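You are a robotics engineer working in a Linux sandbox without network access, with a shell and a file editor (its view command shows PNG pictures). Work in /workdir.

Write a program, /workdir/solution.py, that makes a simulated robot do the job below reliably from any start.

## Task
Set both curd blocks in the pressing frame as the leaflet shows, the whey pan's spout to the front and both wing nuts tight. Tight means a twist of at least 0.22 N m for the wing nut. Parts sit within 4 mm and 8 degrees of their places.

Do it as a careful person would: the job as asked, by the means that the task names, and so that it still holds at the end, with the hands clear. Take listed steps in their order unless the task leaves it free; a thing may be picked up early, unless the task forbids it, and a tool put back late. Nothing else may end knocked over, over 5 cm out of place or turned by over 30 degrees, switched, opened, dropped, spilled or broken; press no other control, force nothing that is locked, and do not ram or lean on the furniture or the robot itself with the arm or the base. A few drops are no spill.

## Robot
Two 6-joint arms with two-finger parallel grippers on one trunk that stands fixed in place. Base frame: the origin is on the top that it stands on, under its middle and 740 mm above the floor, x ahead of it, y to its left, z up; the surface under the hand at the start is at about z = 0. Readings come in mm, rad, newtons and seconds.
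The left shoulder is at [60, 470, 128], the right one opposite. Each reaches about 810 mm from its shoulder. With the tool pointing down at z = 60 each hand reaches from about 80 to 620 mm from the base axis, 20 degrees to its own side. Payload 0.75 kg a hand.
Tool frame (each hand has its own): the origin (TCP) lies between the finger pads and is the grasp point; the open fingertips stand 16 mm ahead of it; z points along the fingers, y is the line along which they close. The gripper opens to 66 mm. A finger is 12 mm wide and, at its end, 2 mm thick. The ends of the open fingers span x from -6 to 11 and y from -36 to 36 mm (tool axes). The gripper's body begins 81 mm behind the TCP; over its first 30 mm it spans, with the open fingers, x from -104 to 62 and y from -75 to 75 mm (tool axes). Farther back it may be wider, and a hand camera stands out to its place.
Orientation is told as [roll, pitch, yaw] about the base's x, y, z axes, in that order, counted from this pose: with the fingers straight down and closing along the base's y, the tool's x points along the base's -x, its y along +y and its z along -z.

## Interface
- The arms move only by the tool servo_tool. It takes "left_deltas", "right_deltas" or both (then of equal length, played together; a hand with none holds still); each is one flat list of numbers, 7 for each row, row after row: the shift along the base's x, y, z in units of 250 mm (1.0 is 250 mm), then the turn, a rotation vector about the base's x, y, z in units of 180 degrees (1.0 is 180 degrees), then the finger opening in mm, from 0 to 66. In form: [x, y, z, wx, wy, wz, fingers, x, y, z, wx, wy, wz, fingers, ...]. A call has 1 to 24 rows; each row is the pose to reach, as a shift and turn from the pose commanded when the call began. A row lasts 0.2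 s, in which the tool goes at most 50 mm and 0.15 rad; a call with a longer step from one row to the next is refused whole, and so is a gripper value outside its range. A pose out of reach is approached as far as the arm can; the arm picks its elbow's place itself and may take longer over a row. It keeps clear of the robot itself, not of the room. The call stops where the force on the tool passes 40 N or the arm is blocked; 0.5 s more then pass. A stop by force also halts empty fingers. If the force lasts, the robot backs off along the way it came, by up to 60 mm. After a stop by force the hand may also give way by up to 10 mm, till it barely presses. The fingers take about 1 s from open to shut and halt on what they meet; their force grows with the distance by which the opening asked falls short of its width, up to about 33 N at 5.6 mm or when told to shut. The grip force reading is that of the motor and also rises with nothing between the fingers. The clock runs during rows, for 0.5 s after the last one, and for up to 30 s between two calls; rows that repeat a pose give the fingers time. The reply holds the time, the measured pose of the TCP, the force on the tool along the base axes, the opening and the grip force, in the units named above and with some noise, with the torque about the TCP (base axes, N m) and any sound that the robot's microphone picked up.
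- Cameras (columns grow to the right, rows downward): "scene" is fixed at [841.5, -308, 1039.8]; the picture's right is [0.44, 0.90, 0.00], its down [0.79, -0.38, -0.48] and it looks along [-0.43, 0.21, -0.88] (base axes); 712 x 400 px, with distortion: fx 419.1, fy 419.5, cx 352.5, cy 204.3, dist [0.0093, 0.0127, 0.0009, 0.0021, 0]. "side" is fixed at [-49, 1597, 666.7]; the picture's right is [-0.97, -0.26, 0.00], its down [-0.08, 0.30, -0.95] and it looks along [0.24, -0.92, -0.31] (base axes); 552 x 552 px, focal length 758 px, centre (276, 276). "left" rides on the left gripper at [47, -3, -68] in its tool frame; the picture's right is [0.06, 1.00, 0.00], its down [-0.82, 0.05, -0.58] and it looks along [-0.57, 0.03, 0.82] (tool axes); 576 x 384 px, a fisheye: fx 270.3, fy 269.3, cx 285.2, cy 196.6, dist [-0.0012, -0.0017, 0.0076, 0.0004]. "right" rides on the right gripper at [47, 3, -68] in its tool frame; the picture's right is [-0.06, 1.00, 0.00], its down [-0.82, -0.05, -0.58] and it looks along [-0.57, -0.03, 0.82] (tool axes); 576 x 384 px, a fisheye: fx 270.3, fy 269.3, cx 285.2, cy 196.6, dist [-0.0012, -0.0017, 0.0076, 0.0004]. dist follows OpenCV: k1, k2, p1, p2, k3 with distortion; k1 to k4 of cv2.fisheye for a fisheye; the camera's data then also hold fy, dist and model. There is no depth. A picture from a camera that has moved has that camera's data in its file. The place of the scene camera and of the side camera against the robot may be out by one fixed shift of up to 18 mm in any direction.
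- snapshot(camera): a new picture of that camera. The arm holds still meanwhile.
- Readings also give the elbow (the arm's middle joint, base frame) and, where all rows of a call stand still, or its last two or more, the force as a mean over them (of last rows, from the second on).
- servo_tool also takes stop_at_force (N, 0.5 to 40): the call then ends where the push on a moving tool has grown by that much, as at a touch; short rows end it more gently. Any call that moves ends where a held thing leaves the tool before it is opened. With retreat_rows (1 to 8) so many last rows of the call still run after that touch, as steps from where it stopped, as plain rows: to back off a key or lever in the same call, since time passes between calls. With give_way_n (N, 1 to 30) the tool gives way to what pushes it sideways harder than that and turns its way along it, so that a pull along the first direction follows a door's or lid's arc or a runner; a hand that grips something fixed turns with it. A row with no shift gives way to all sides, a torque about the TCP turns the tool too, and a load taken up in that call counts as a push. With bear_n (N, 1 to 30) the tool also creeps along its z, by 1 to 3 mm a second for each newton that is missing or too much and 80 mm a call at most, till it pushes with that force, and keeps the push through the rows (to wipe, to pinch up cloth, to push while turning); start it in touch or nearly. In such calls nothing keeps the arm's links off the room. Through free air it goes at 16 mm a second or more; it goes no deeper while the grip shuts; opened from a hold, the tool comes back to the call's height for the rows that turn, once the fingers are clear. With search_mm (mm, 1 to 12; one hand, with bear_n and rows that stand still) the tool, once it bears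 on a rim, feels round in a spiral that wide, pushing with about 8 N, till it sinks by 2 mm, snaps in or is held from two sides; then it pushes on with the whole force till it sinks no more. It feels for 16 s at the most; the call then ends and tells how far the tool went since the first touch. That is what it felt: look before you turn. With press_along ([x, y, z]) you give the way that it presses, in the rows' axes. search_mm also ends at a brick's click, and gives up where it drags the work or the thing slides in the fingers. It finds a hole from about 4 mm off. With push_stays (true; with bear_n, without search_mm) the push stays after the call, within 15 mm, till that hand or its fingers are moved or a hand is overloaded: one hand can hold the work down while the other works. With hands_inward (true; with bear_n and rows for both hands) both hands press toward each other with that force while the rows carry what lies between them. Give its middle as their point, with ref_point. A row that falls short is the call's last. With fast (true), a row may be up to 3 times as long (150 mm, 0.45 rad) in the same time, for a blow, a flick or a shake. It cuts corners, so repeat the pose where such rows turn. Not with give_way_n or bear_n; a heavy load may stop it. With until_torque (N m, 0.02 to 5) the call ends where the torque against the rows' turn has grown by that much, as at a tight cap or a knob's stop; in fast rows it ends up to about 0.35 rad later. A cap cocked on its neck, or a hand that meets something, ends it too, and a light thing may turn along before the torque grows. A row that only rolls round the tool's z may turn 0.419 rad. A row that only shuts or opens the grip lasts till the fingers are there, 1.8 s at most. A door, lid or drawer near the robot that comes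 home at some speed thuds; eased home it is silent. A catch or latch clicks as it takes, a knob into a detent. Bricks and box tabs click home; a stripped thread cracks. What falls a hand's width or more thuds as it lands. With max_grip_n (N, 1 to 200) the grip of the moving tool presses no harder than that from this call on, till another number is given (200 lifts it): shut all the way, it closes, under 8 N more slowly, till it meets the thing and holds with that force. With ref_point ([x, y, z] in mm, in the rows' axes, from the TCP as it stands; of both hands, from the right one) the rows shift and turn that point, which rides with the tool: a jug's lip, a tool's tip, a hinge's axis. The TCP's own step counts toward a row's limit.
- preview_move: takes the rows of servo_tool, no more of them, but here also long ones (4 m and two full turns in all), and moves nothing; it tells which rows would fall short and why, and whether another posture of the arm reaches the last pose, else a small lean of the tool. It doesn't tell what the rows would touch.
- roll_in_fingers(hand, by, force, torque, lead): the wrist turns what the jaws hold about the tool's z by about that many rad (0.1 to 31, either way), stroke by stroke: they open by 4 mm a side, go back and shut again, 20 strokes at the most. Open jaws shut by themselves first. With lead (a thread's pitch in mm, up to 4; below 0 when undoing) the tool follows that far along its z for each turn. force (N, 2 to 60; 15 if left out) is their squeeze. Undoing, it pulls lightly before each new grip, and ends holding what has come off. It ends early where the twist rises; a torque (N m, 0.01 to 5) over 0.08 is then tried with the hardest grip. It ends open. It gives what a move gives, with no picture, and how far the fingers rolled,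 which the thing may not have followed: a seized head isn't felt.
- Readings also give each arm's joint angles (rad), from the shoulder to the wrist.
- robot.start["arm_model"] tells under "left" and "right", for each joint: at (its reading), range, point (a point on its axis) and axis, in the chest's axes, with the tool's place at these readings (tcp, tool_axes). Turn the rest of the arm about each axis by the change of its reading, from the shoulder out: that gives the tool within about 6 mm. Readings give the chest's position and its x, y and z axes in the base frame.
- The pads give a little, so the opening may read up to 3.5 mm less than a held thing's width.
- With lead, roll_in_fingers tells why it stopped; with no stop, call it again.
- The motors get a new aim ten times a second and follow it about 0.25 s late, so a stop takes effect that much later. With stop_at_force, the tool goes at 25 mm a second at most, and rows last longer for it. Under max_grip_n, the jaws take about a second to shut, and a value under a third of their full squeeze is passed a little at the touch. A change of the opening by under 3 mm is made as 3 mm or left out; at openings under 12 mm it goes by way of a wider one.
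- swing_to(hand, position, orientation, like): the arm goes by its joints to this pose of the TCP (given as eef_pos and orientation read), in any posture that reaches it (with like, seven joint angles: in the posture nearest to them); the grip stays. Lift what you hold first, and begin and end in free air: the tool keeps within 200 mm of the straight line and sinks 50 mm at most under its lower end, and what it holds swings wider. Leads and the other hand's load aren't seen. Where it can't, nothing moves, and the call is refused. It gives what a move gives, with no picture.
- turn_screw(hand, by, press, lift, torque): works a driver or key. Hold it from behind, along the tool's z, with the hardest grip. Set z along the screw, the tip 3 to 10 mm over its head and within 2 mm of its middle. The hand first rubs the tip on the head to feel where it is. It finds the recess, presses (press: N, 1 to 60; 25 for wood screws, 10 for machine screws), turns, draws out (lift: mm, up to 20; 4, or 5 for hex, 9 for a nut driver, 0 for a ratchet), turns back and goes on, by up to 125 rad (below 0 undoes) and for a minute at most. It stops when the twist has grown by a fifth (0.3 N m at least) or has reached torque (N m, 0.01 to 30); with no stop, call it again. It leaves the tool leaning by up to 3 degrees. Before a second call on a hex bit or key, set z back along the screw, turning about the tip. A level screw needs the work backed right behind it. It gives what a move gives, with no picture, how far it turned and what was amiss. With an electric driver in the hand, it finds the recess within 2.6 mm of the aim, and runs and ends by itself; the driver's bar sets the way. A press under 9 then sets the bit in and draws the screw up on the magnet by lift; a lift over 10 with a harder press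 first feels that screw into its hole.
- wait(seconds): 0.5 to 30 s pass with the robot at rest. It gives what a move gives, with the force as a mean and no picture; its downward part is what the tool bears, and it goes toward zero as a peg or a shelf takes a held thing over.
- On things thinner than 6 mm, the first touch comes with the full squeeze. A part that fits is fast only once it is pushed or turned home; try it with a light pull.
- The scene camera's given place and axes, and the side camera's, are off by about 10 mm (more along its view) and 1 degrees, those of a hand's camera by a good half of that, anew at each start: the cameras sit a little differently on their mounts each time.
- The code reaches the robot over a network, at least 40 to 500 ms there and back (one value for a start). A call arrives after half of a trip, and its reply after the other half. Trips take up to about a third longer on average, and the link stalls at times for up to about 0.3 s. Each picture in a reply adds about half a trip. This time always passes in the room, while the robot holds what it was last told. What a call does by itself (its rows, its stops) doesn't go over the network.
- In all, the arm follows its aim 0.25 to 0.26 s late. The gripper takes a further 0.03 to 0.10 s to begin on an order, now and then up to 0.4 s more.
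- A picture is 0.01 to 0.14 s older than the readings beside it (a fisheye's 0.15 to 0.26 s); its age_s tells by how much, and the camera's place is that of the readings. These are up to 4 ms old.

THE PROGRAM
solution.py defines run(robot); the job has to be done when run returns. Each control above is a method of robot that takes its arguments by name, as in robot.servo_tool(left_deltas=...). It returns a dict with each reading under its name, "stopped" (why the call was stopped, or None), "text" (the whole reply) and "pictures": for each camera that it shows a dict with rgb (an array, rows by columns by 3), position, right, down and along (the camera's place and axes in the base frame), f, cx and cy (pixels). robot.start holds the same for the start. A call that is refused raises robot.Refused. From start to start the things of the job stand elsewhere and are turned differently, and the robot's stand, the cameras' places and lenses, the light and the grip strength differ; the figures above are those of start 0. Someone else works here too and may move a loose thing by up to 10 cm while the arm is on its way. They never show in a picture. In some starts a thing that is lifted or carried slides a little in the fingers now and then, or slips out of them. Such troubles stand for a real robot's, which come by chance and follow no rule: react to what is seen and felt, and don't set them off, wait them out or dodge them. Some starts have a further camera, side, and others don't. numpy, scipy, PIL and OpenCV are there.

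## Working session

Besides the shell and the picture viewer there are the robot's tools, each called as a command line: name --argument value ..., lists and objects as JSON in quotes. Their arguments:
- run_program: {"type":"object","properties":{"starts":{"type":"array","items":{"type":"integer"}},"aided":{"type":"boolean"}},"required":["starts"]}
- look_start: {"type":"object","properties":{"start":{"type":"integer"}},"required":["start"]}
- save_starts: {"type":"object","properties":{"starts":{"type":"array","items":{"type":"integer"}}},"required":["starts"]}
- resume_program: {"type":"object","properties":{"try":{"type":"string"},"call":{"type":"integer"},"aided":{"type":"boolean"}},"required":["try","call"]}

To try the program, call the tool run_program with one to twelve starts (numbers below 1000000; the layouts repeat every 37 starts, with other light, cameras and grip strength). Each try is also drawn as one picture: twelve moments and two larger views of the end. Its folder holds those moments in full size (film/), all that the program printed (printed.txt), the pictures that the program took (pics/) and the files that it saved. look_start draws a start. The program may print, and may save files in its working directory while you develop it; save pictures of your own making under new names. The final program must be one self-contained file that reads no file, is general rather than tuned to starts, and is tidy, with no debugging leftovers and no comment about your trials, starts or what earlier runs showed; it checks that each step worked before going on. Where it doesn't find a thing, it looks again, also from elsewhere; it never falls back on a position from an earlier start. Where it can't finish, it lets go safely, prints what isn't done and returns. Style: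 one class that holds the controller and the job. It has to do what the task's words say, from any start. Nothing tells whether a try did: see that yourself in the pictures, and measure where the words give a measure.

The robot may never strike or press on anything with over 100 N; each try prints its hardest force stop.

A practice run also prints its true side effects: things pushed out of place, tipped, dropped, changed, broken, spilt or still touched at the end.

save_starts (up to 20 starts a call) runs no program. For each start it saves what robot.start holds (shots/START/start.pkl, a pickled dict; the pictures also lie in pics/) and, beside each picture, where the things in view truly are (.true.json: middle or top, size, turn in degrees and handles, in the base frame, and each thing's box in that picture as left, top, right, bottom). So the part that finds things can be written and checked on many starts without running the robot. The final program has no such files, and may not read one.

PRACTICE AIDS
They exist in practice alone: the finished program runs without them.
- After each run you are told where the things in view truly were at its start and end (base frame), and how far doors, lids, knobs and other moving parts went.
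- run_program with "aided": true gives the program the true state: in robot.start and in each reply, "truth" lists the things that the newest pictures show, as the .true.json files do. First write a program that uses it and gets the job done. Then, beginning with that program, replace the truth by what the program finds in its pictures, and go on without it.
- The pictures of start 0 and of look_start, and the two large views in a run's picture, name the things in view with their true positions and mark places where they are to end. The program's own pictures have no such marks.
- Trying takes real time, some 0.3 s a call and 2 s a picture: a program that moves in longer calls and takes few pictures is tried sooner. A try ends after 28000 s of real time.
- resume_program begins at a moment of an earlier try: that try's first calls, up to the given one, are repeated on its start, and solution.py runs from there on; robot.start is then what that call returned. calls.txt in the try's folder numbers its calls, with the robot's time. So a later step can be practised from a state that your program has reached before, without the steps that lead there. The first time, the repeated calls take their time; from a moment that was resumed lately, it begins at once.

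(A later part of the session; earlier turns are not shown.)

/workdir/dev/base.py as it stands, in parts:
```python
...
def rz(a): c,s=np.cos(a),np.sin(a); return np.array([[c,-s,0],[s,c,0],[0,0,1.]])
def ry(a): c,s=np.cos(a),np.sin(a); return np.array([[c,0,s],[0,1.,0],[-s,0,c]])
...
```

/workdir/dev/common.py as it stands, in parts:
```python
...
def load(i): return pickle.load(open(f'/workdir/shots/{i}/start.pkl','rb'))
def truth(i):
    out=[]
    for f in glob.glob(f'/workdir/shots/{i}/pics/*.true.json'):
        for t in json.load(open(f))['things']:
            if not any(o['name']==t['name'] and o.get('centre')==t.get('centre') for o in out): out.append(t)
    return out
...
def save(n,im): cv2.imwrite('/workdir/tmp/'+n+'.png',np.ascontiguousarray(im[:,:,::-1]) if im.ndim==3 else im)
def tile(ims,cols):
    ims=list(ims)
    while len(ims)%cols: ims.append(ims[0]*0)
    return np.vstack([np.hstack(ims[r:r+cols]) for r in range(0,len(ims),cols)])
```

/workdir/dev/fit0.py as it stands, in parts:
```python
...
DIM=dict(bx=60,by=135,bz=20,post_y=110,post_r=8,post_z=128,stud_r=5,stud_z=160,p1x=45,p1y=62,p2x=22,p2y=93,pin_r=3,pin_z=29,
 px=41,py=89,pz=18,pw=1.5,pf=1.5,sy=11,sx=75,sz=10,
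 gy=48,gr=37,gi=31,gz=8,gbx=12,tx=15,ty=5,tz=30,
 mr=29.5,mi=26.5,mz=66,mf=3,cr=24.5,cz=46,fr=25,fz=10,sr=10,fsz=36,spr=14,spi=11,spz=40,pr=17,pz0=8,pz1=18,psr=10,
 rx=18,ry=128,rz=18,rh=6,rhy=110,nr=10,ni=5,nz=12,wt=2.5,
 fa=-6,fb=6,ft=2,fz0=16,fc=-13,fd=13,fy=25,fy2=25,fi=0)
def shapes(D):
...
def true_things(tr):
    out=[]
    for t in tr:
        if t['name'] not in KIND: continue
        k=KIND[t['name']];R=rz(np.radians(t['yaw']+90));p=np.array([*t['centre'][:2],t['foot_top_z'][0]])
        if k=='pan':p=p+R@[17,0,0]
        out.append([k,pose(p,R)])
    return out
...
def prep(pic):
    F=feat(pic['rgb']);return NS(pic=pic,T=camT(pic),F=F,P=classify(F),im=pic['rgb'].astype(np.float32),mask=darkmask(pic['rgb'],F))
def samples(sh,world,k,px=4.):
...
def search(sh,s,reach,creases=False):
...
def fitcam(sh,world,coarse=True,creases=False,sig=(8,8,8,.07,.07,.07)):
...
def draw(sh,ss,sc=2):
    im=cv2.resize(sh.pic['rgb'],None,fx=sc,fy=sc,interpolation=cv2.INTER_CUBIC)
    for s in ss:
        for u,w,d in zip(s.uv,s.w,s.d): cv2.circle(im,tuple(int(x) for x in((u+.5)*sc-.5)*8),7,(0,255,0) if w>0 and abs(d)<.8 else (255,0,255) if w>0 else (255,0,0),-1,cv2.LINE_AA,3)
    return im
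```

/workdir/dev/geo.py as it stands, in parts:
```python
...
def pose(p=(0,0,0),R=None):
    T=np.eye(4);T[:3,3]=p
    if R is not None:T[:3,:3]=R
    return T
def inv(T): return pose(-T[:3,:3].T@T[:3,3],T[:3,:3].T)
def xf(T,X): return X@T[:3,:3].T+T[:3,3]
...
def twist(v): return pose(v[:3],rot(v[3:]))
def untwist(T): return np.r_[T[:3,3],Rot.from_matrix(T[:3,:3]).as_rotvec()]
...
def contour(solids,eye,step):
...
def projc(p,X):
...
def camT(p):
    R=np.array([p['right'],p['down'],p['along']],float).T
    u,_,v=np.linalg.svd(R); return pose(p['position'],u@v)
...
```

View /workdir/tmp/a.png

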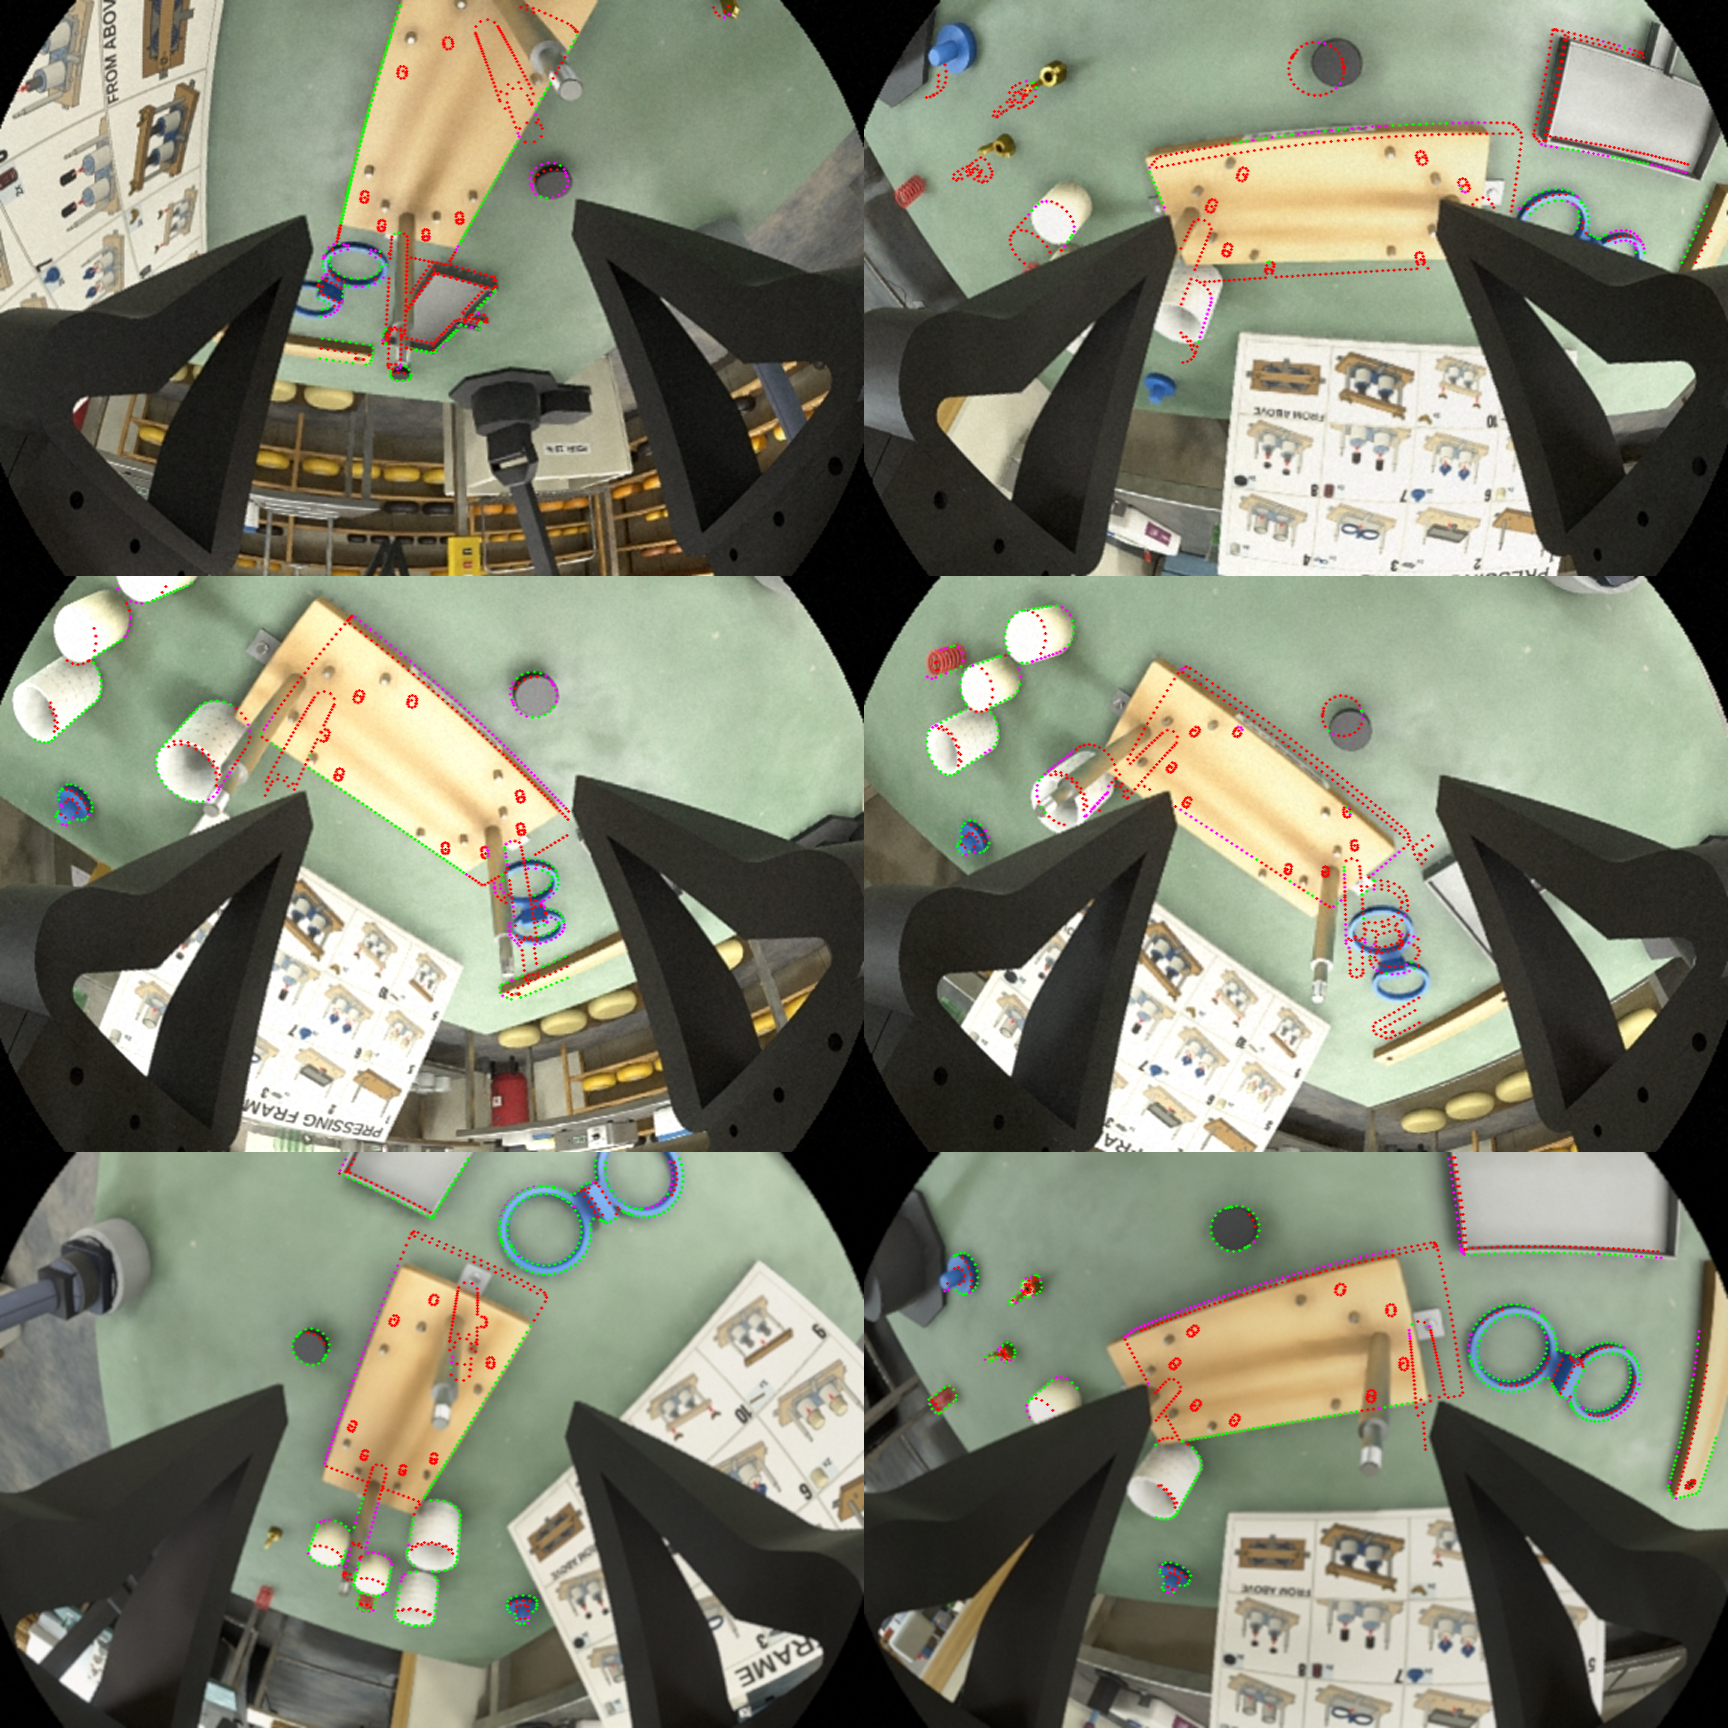

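```bash
cd /workdir/dev; cat > ba.py <<'E'
from fit0 import *
import scipy.sparse as sp, scipy.sparse.linalg as spl
def bundle(sets,D,free,reach,creases=False,iters=2,fixed=()):
    """sets: list of NS(shots,things,prior). Updates poses and dims."""
    for _ in range(iters):
        S=shapes(D);Sp={}
        for f in free: Sp[f]=shapes({**D,f:D[f]+1e-4})
        own={f:[k for k in S if any(not np.allclose(a.pts,b.pts,atol=1e-7,rtol=0) or (a.tube and a.bore!=b.bore) for a,b in zip(S[k],Sp[f][k]))] for f in free}
        n=len(free);col={}
        for si,st in enumerate(sets):
            for k in range(len(st.things)): col[si,'t',k]=n;n+=3
            for k in range(len(st.shots)): col[si,'c',k]=n;n+=6
        H=np.zeros((n,n));g=np.zeros(n);tot=[0,0]
        for si,st in enumerate(sets):
            world=[(S[k],T) for k,T in st.things]
            for ci,sh in enumerate(st.shots):
                sh.ss=[s for k in range(len(world)) if (s:=samples(sh,world,k)) and len(s.i)]
                for s in sh.ss:
                    search(sh,s,reach,creases);kind,T=st.things[s.k]
                    f=lambda C,T,X:((projc(sh.pic,xf(inv(C)@T,X))-s.m)*s.n).sum(1)
                    r=f(sh.T,T,s.X);cols=[];J=[]
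                    for j,e in enumerate(np.eye(6)): J.append((f(sh.T@twist(e*1e-4),T,s.X)-r)/1e-4);cols.append(col[si,'c',ci]+j)
                    for j,e in enumerate(np.eye(6)[[0,1,5]]): J.append((f(sh.T,T@twist(e*1e-4),s.X)-r)/1e-4*(j<2 or kind in('frame','pan','guide','bar','nut')));cols.append(col[si,'t',s.k]+j)
                    eye=xf(inv(T),sh.T[:3,3]);X0=contour(S[kind],eye,s.step)[0]
                    for j,fn in enumerate(free):
                        if kind in own[fn]:
                            X=contour(Sp[fn][kind],eye,s.step)[0]
                            if len(X)==len(X0) and np.abs(X-X0).max()<.01: J.append((f(sh.T,T,X[s.i])-r)/1e-4);cols.append(j)
                    J=np.array(J).T;W=s.w/(1+(r/(.3*reach))**2)**1.5*.3
                    H[np.ix_(cols,cols)]+=J.T@(J*W[:,None]);g[cols]+=J.T@(W*r);tot[0]+=(W*r*r).sum();tot[1]+=W.sum()
                c=col[si,'c',ci];p=1/np.array([15,15,15,.1,.1,.1])**2;H[c:c+6,c:c+6]+=np.diag(p);g[c:c+6]+=p*untwist(inv(camT(sh.pic))@sh.T)
            for k,(kind,T) in enumerate(st.things):
                c=col[si,'t',k];p=1/np.array([.3,.3,.006])**2*(1e-4 if kind=='frame' else 1);H[c:c+3,c:c+3]+=np.diag(p);g[c:c+3]+=p*untwist(inv(st.prior[k])@T)[[0,1,5]]
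        H[range(len(free)),range(len(free))]+=.3
        dx=-np.linalg.solve(H,g)
        for j,f in enumerate(free): D[f]=D[f]+dx[j]
        for si,st in enumerate(sets):
            for k in range(len(st.things)): c=col[si,'t',k];st.things[k][1]=st.things[k][1]@twist(np.array([dx[c],dx[c+1],0,0,0,dx[c+2]]))
            for k,sh in enumerate(st.shots): c=col[si,'c',k];sh.T=sh.T@twist(dx[c:c+6])
        print('rms',np.sqrt(tot[0]/tot[1]),tot[1])
    sd=np.sqrt(np.diag(np.linalg.inv(H)))
    print(' '.join(f'{f}={D[f]:.2f}({sd[j]:.2f})' for j,f in enumerate(free)))
def mkset(start,runs,frame):
    th=true_things(truth(start))+[['frame',pose(frame)]];shots=[]
    for r in runs:
        for s in pickle.load(open(f'/workdir/runs/{r}/data.pkl','rb'))['shots']:
            sh=prep(s['pic']);sh.rec=s;shots.append(sh)
    return NS(things=th,prior=[T.copy() for _,T in th],shots=shots)
def dump(sets,D): pickle.dump((D,[(st.things,[sh.T for sh in st.shots]) for st in sets]),open('/workdir/tmp/ba.pkl','wb'))
def undump(sets):
    D,x=pickle.load(open('/workdir/tmp/ba.pkl','rb'))
    for st,(th,Ts) in zip(sets,x):
        st.things=th
        for sh,T in zip(st.shots,Ts): sh.T=T
    return D
def allsets(): return [mkset(0,['007_start0','006_start0'],[369,-33,0]),mkset(4,['007_start4'],[360,57,0])]
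E
cat > t4.py <<'E'
from ba import *
sets=allsets();D=dict(DIM);D.update(post_z=138,stud_z=172)
S=shapes(D)
for st in sets:
    world=[(S[k],T) for k,T in st.things]
    for sh in st.shots: fitcam(sh,world)
    print([round(sh.inl[0]/sh.inl[1],2) for sh in st.shots])
bundle(sets,D,['bx','by','bz'],5,iters=3)
for st in sets: print(untwist(st.things[-1][1]))
S=shapes(D)
for st in sets:
    world=[(S[k],T) for k,T in st.things]
    for sh in st.shots: sh.T=camT(sh.pic);fitcam(sh,world)
    print([float(round(sh.inl[0]/sh.inl[1],2)) for sh in st.shots])
dump(sets,D)
save('a',tile([draw(sh,sh.ss,1.5) for sh in [sets[0].shots[i] for i in(4,8,41,54,55,57)]],2))
E
time python3 t4.py | sed 's/np.float64//g'
```

```text
[(0.26), (0.28), (0.3), (0.25), (0.24), (0.2), (0.09), (0.14), (0.13), (0.16), (0.13), (0.24), (0.13), (0.15), (0.14), (0.17), (0.04), (0.12), (0.2), (0.04), (0.33), (0.33), (0.31), (0.23), (0.32), (0.28), (0.24), (0.3), (0.24), (0.13), (0.24), (0.24), (0.27), (0.16), (0.22), (0.19), (0.28), (0.26), (0.27), (0.29), (0.08), (0.23), (0.25), (0.26), (0.24), (0.14), (0.39), (0.17), (0.22), (0.3), (0.13), (0.14), (0.05), (0.14), (0.15), (0.05), (0.3), (0.23), (0.24), (0.28), (0.48), (0.37)]
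[(0.31), (0.28), (0.26), (0.23), (0.15), (0.12), (0.17), (0.17), (0.19), (0.09), (0.16), (0.15), (0.18), (0.11), (0.18), (0.19), (0.22), (0.17), (0.22), (0.15), (0.13), (0.13), (0.18), (0.1), (0.21), (0.1), (0.11), (0.11), (0.11), (0.1), (0.12), (0.09), (0.12), (0.12), (0.09), (0.1), (0.14), (0.12), (0.29), (0.12)]
rms 0.7719468055236951 6813.077251848806
rms 0.738293138384656 7491.763015030515
rms 0.7102326865910937 8051.92980727623
bx=59.06(0.06) by=134.60(0.10) bz=19.44(0.15)
[370.128 -39.333   0.      0.      0.     -0.001]
[369.052  59.755   0.      0.      0.     -0.003]
[0.34, 0.32, 0.32, 0.29, 0.3, 0.29, 0.26, 0.23, 0.11, 0.25, 0.24, 0.29, 0.25, 0.28, 0.29, 0.23, 0.31, 0.22, 0.29, 0.03, 0.36, 0.37, 0.34, 0.26, 0.39, 0.3, 0.28, 0.36, 0.28, 0.2, 0.29, 0.29, 0.36, 0.21, 0.29, 0.24, 0.31, 0.28, 0.36, 0.36, 0.25, 0.35, 0.28, 0.3, 0.27, 0.18, 0.39, 0.21, 0.21, 0.3, 0.14, 0.2, 0.22, 0.26, 0.22, 0.05, 0.24, 0.24, 0.29, 0.29, 0.5, 0.39]
[0.3, 0.29, 0.27, 0.24, 0.22, 0.26, 0.26, 0.23, 0.26, 0.25, 0.21, 0.22, 0.23, 0.23, 0.3, 0.22, 0.29, 0.21, 0.29, 0.22, 0.22, 0.13, 0.13, 0.15, 0.31, 0.26, 0.25, 0.31, 0.24, 0.18, 0.25, 0.27, 0.31, 0.22, 0.27, 0.26, 0.28, 0.27, 0.31, 0.26]
real	1m53.025s
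user	1m50.469s
sys	0m2.665s
```

View /workdir/tmp/a.png

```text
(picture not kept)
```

```bash
cd /workdir/dev; cat > armerr.py <<'E'
from ba import *
from scipy.optimize import least_squares
SH={'left':np.array([60.,470,128]),'right':np.array([60.,-470,128])}
def joints(h,rep):
    q=np.array(rep[h+'_joint angles'])[[0,1,3,4,5,6]]
    return q*([-1,1,1,-1,1,-1] if h=='left' else 1)
def chain(h,q):
    T=pose(SH[h],rz(q[0]));Ts=[T]
    T=T@pose(R=ry(q[1]));Ts.append(T)
    T=T@pose([59.55,0,300],ry(q[2]));Ts.append(T)
    T=T@pose([0,0,200],rz(q[3]));Ts.append(T)
    T=T@pose([0,0,100],ry(q[4]));Ts.append(T)
    T=T@pose([0,0,104.8],rz(q[5]));Ts.append(T)
    Ts.append(T@pose([0,0,95]));return Ts
def fk(h,q): return chain(h,q)[-1]
def mount(h):
    s=1 if h=='right' else -1
    return pose([47,3*s,-68],Rot.from_matrix(np.array([[-.06*s,-.817,-.574],[.998,-.049*s,-.034*s],[0,-.574,.819]])).as_matrix())
def grav(h,q):
    Ts=chain(h,q);ms=[(1,[20,0,210],.79),(2,[0,0,105],.32),(3,[0,0,51],.41),(4,[0,0,46],.11),(5,[-25,0,-5],.6)]
    out=[]
    for j in range(6):
        ax=Ts[j][:3,[2,1,1,2,1,2][j]];t=0
        for k,c,m in ms:
            if k>=j: t+=np.cross(xf(Ts[k],np.array(c,float))-Ts[j][:3,3],[0,0,-9.8*m])@ax/1000
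        out.append(t)
    return np.array(out)
if __name__=='__main__':
  sets=allsets();D=undump(sets)
  for st in sets:
    for h in('right','left'):
        L=[sh for sh in st.shots if sh.rec['cam']==h]
        Q=[joints(h,sh.rec['rep']) for sh in L];G=[grav(h,q) for q in Q]
        print(h,'given mount',np.array([untwist(inv(fk(h,q)@mount(h))@camT(sh.pic)) for q,sh in zip(Q,L)]).std(0))
        for nm,useg in(('offs',0),('offs+flex',1)):
            def res(x): return np.concatenate([untwist(inv(fk(h,q+x[:6]+useg*g*x[12:18])@mount(h)@twist(x[6:12]))@sh.T)/[1,1,1,.004,.004,.004] for q,g,sh in zip(Q,G,L)]+[x/np.r_[[.05]*6,5,5,5,.01,.01,.01,[.05]*6]])
            o=least_squares(res,np.zeros(18),loss='cauchy',x_scale='jac');r=res(o.x)[:-18].reshape(-1,6)*[1,1,1,.23,.23,.23]
            print(nm,np.degrees(o.x[:6]),o.x[6:9],np.degrees(o.x[9:12]),np.degrees(o.x[12:]),'mad',np.median(np.abs(r),0))
E
python3 armerr.py
```

```text
right given mount [0.41  0.35  0.349 0.001 0.001 0.001]
offs [-1.474  0.494 -0.923  3.099  2.165 -6.128] [-5.719  3.565 -1.958] [-0.081 -0.036 -0.046] [0. 0. 0. 0. 0. 0.] mad [1.516 1.463 1.481 0.256 0.154 0.149]
offs+flex [-1.491  0.468 -0.007  3.103  2.205 -6.147] [-5.67   3.287 -1.969] [-0.056 -0.037 -0.047] [ 0.     0.006 -0.275 -0.114 -0.117 -0.272] mad [1.608 1.552 1.38  0.241 0.174 0.144]
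left given mount [0.587 0.35  0.384 0.001 0.001 0.001]
offs [ 0.87   0.348 -0.079 -2.086  0.305 -1.57 ] [ 1.818 -3.035  1.411] [-0.181  0.039 -0.053] [0. 0. 0. 0. 0. 0.] mad [1.011 1.223 0.459 0.116 0.11  0.066]
offs+flex [ 0.872  0.111 -0.42  -2.1    0.277 -1.576] [ 1.647 -2.994  1.574] [-0.077  0.065 -0.034] [-0.     0.018  0.151 -0.483 -0.88   0.078] mad [0.925 1.349 0.443 0.088 0.115 0.06 ]
right given mount [0.375 0.269 0.314 0.001 0.001 0.001]
offs [-0.537 -0.308  0.737  0.835 -0.26   0.575] [-0.041 -0.855 -6.086] [ 0.505 -0.218 -0.109] [0. 0. 0. 0. 0. 0.] mad [0.681 0.948 0.617 0.14  0.092 0.087]
offs+flex [-0.557 -0.158  0.718  0.908 -0.292  0.538] [-0.081 -1.578 -5.934] [ 0.568 -0.262 -0.131] [-0.    -0.011 -0.064 -0.422  1.016  0.715] mad [0.759 0.829 0.553 0.093 0.093 0.081]
left given mount [0.458 0.372 0.361 0.001 0.001 0.001]
offs [-0.524 -0.814  0.986 -0.181 -2.687 -2.206] [-8.264  1.893  5.079] [-0.211  0.244  0.115] [0. 0. 0. 0. 0. 0.] mad [0.939 0.793 0.636 0.138 0.054 0.095]
offs+flex [-0.53  -0.668  4.266 -0.177 -2.676 -2.221] [-8.211  2.213  4.959] [-0.343  0.215  0.101] [-0.    -0.02  -0.928  0.527  0.395 -0.137] mad [0.706 0.57  0.508 0.103 0.067 0.13 ]
```

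```bash
cd /workdir/dev; cat > t5.py <<'E'
from armerr import *
sets=allsets();D=undump(sets)
D.update(bx=60,by=135,bz=20,stud_z=167,post_z=136,stud_r=5.5)
def calib(st,h):
    L=[sh for sh in st.shots if sh.rec['cam']==h];Q=[joints(h,sh.rec['rep']) for sh in L]
    def res(x): return np.concatenate([untwist(inv(fk(h,q+x[:6])@mount(h)@twist(x[6:12]))@sh.T)/[1,1,1,.004,.004,.004] for q,sh in zip(Q,L)]+[x/np.r_[[.05]*6,5,5,5,.01,.01,.01]])
    x=least_squares(res,np.zeros(12),loss='cauchy',x_scale='jac').x
    for q,sh in zip(Q,L): sh.T=fk(h,q+x[:6])@mount(h)@twist(x[6:12])
S=shapes(D)
for st in sets:
    for h in('left','right'): calib(st,h)
    world=[(S[k],T) for k,T in st.things]
    for sh in st.shots: fitcam(sh,world,coarse=False,sig=(3,3,3,.01,.01,.01))
free='bx by bz post_y post_r post_z stud_r stud_z p1x p1y p2x p2y pin_r pin_z px py pw sy sx sz gy gr gi gz gbx tx ty mr mi cr fr fz sr spr pr pz0 rx ry rh rhy nr nz ni'.split()
bundle(sets,D,free,3,True,iters=3)
bundle(sets,D,free,2,True,iters=2)
dump(sets,D)
for st in sets: print(untwist(st.things[-1][1]))
E
time python3 t5.py; python3 armerr.py | grep -v given
```

```text
rms 0.49999061966369773 8877.485525140355
rms 0.4425099666976566 10095.532026057817
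rms 0.4269278538943657 10533.538785755762
bx=59.29(0.05) by=134.42(0.08) bz=18.78(0.10) post_y=108.30(0.09) post_r=7.75(0.06) post_z=136.35(0.22) stud_r=4.83(0.08) stud_z=166.54(0.22) p1x=45.90(0.17) p1y=60.51(0.17) p2x=23.69(0.14) p2y=93.97(0.14) pin_r=2.12(0.08) pin_z=29.80(0.20) px=40.27(0.08) py=88.34(0.11) pw=0.41(0.09) sy=10.95(0.18) sx=74.39(0.30) sz=11.31(0.27) gy=47.94(0.06) gr=36.87(0.05) gi=30.77(0.06) gz=8.95(0.12) gbx=11.69(0.19) tx=15.30(0.14) ty=5.37(0.13) mr=29.59(0.05) mi=26.87(0.12) cr=24.22(0.05) fr=25.03(0.08) fz=11.68(0.25) sr=9.50(0.14) spr=14.00(0.06) pr=16.94(0.07) pz0=8.87(0.31) rx=17.99(0.06) ry=127.70(0.24) rh=5.56(0.12) rhy=107.85(0.28) nr=10.08(0.09) nz=12.66(0.23) ni=4.73(0.15)
rms 0.33280612354488515 9190.327387382486
rms 0.32600151878984546 9339.365874346337
bx=59.29(0.05) by=134.44(0.08) bz=18.72(0.11) post_y=108.11(0.09) post_r=7.81(0.05) post_z=136.84(0.22) stud_r=4.75(0.07) stud_z=166.57(0.23) p1x=46.01(0.16) p1y=60.20(0.17) p2x=23.95(0.14) p2y=94.08(0.14) pin_r=2.01(0.07) pin_z=30.05(0.19) px=40.12(0.09) py=88.35(0.12) pw=0.14(0.09) sy=10.77(0.18) sx=74.39(0.37) sz=11.61(0.28) gy=47.96(0.07) gr=36.91(0.06) gi=30.80(0.06) gz=9.12(0.12) gbx=11.61(0.21) tx=15.29(0.15) ty=5.39(0.14) mr=29.61(0.06) mi=26.90(0.13) cr=24.24(0.05) fr=25.08(0.09) fz=11.75(0.27) sr=9.54(0.16) spr=14.02(0.06) pr=16.97(0.07) pz0=8.99(0.34) rx=18.01(0.06) ry=127.71(0.26) rh=5.59(0.12) rhy=107.77(0.29) nr=10.14(0.10) nz=12.79(0.26) ni=4.69(0.16)
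[370.098 -39.824   0.      0.      0.     -0.001]
[370.451  60.003   0.      0.      0.     -0.001]
offs [-1.709  0.244 -0.33   3.283  1.72  -6.321] [-4.222  6.734 -2.905] [ 0.201 -0.075 -0.075] [0. 0. 0. 0. 0. 0.] mad [1.113 0.602 0.636 0.127 0.145 0.128]
offs+flex [-1.708  0.538 -0.361  3.289  1.773 -6.318] [-4.251  6.7   -2.951] [ 0.2   -0.079 -0.077] [-0.    -0.042 -0.005 -0.092 -0.317  0.461] mad [1.104 0.641 0.616 0.126 0.145 0.14 ]
offs [ 0.928 -0.16   0.34  -2.046  0.19  -1.484] [ 0.705 -3.389  3.86 ] [-0.017  0.057 -0.027] [0. 0. 0. 0. 0. 0.] mad [0.509 0.547 0.385 0.126 0.075 0.05 ]
offs+flex [ 0.942 -0.284 -0.565 -2.056  0.277 -1.481] [ 0.652 -3.301  3.328] [ 0.09   0.059 -0.025] [-0.     0.021  0.286 -0.491 -1.49   0.487] mad [0.484 0.503 0.39  0.173 0.076 0.052]
offs [-0.57  -0.064  0.157  0.815  0.154  0.562] [ 0.437 -1.382 -5.842] [ 0.496 -0.211 -0.113] [0. 0. 0. 0. 0. 0.] mad [0.509 0.592 0.359 0.082 0.092 0.073]
offs+flex [-0.581  0.063  1.269  0.86   0.083  0.538] [ 0.425 -1.934 -5.432] [ 0.5   -0.256 -0.137] [-0.    -0.017 -0.365 -0.11   1.409  1.285] mad [0.415 0.575 0.289 0.051 0.08  0.066]
offs [-0.401 -0.829  0.925 -0.195 -2.658 -2.09 ] [-7.685  1.674  4.914] [-0.158  0.133  0.056] [0. 0. 0. 0. 0. 0.] mad [0.88  0.663 0.627 0.06  0.061 0.063]
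offs+flex [-0.402 -0.856  3.049 -0.188 -2.539 -2.1  ] [-7.383  1.934  4.643] [-0.348  0.105  0.039] [-0.     0.014 -0.612  0.85  -0.39  -0.232] mad [0.797 0.542 0.525 0.047 0.062 0.074]
real	1m27.253s
user	1m26.060s
sys	0m1.346s
```

```bash
cd /workdir; python3 -c "
import cv2,numpy as np
d='runs/006_start0/pics/'
def c(f,x,y,w):
    im=cv2.imread(d+f)[::-1,::-1]; return cv2.resize(im[y:y+w,x:x+w],(480,480),interpolation=cv2.INTER_CUBIC)
cv2.imwrite('tmp/a.png',np.vstack([np.hstack([c('048_right.png',275,125,100),c('036_right.png',460,220,90),c('018_right.png',245,190,85),c('015_right.png',248,187,85)]),np.hstack([c('036_right.png',235,170,85),c('024_right.png',252,198,95),c('030_right.png',250,190,95),c('055_left.png',275,210,100)]),np.hstack([c('060_left.png',240,170,120),c('003_right.png',225,165,125),c('012_right.png',225,175,120),c('003_right.png',10,285,90)])]))
"
```

```text
(no output)
```

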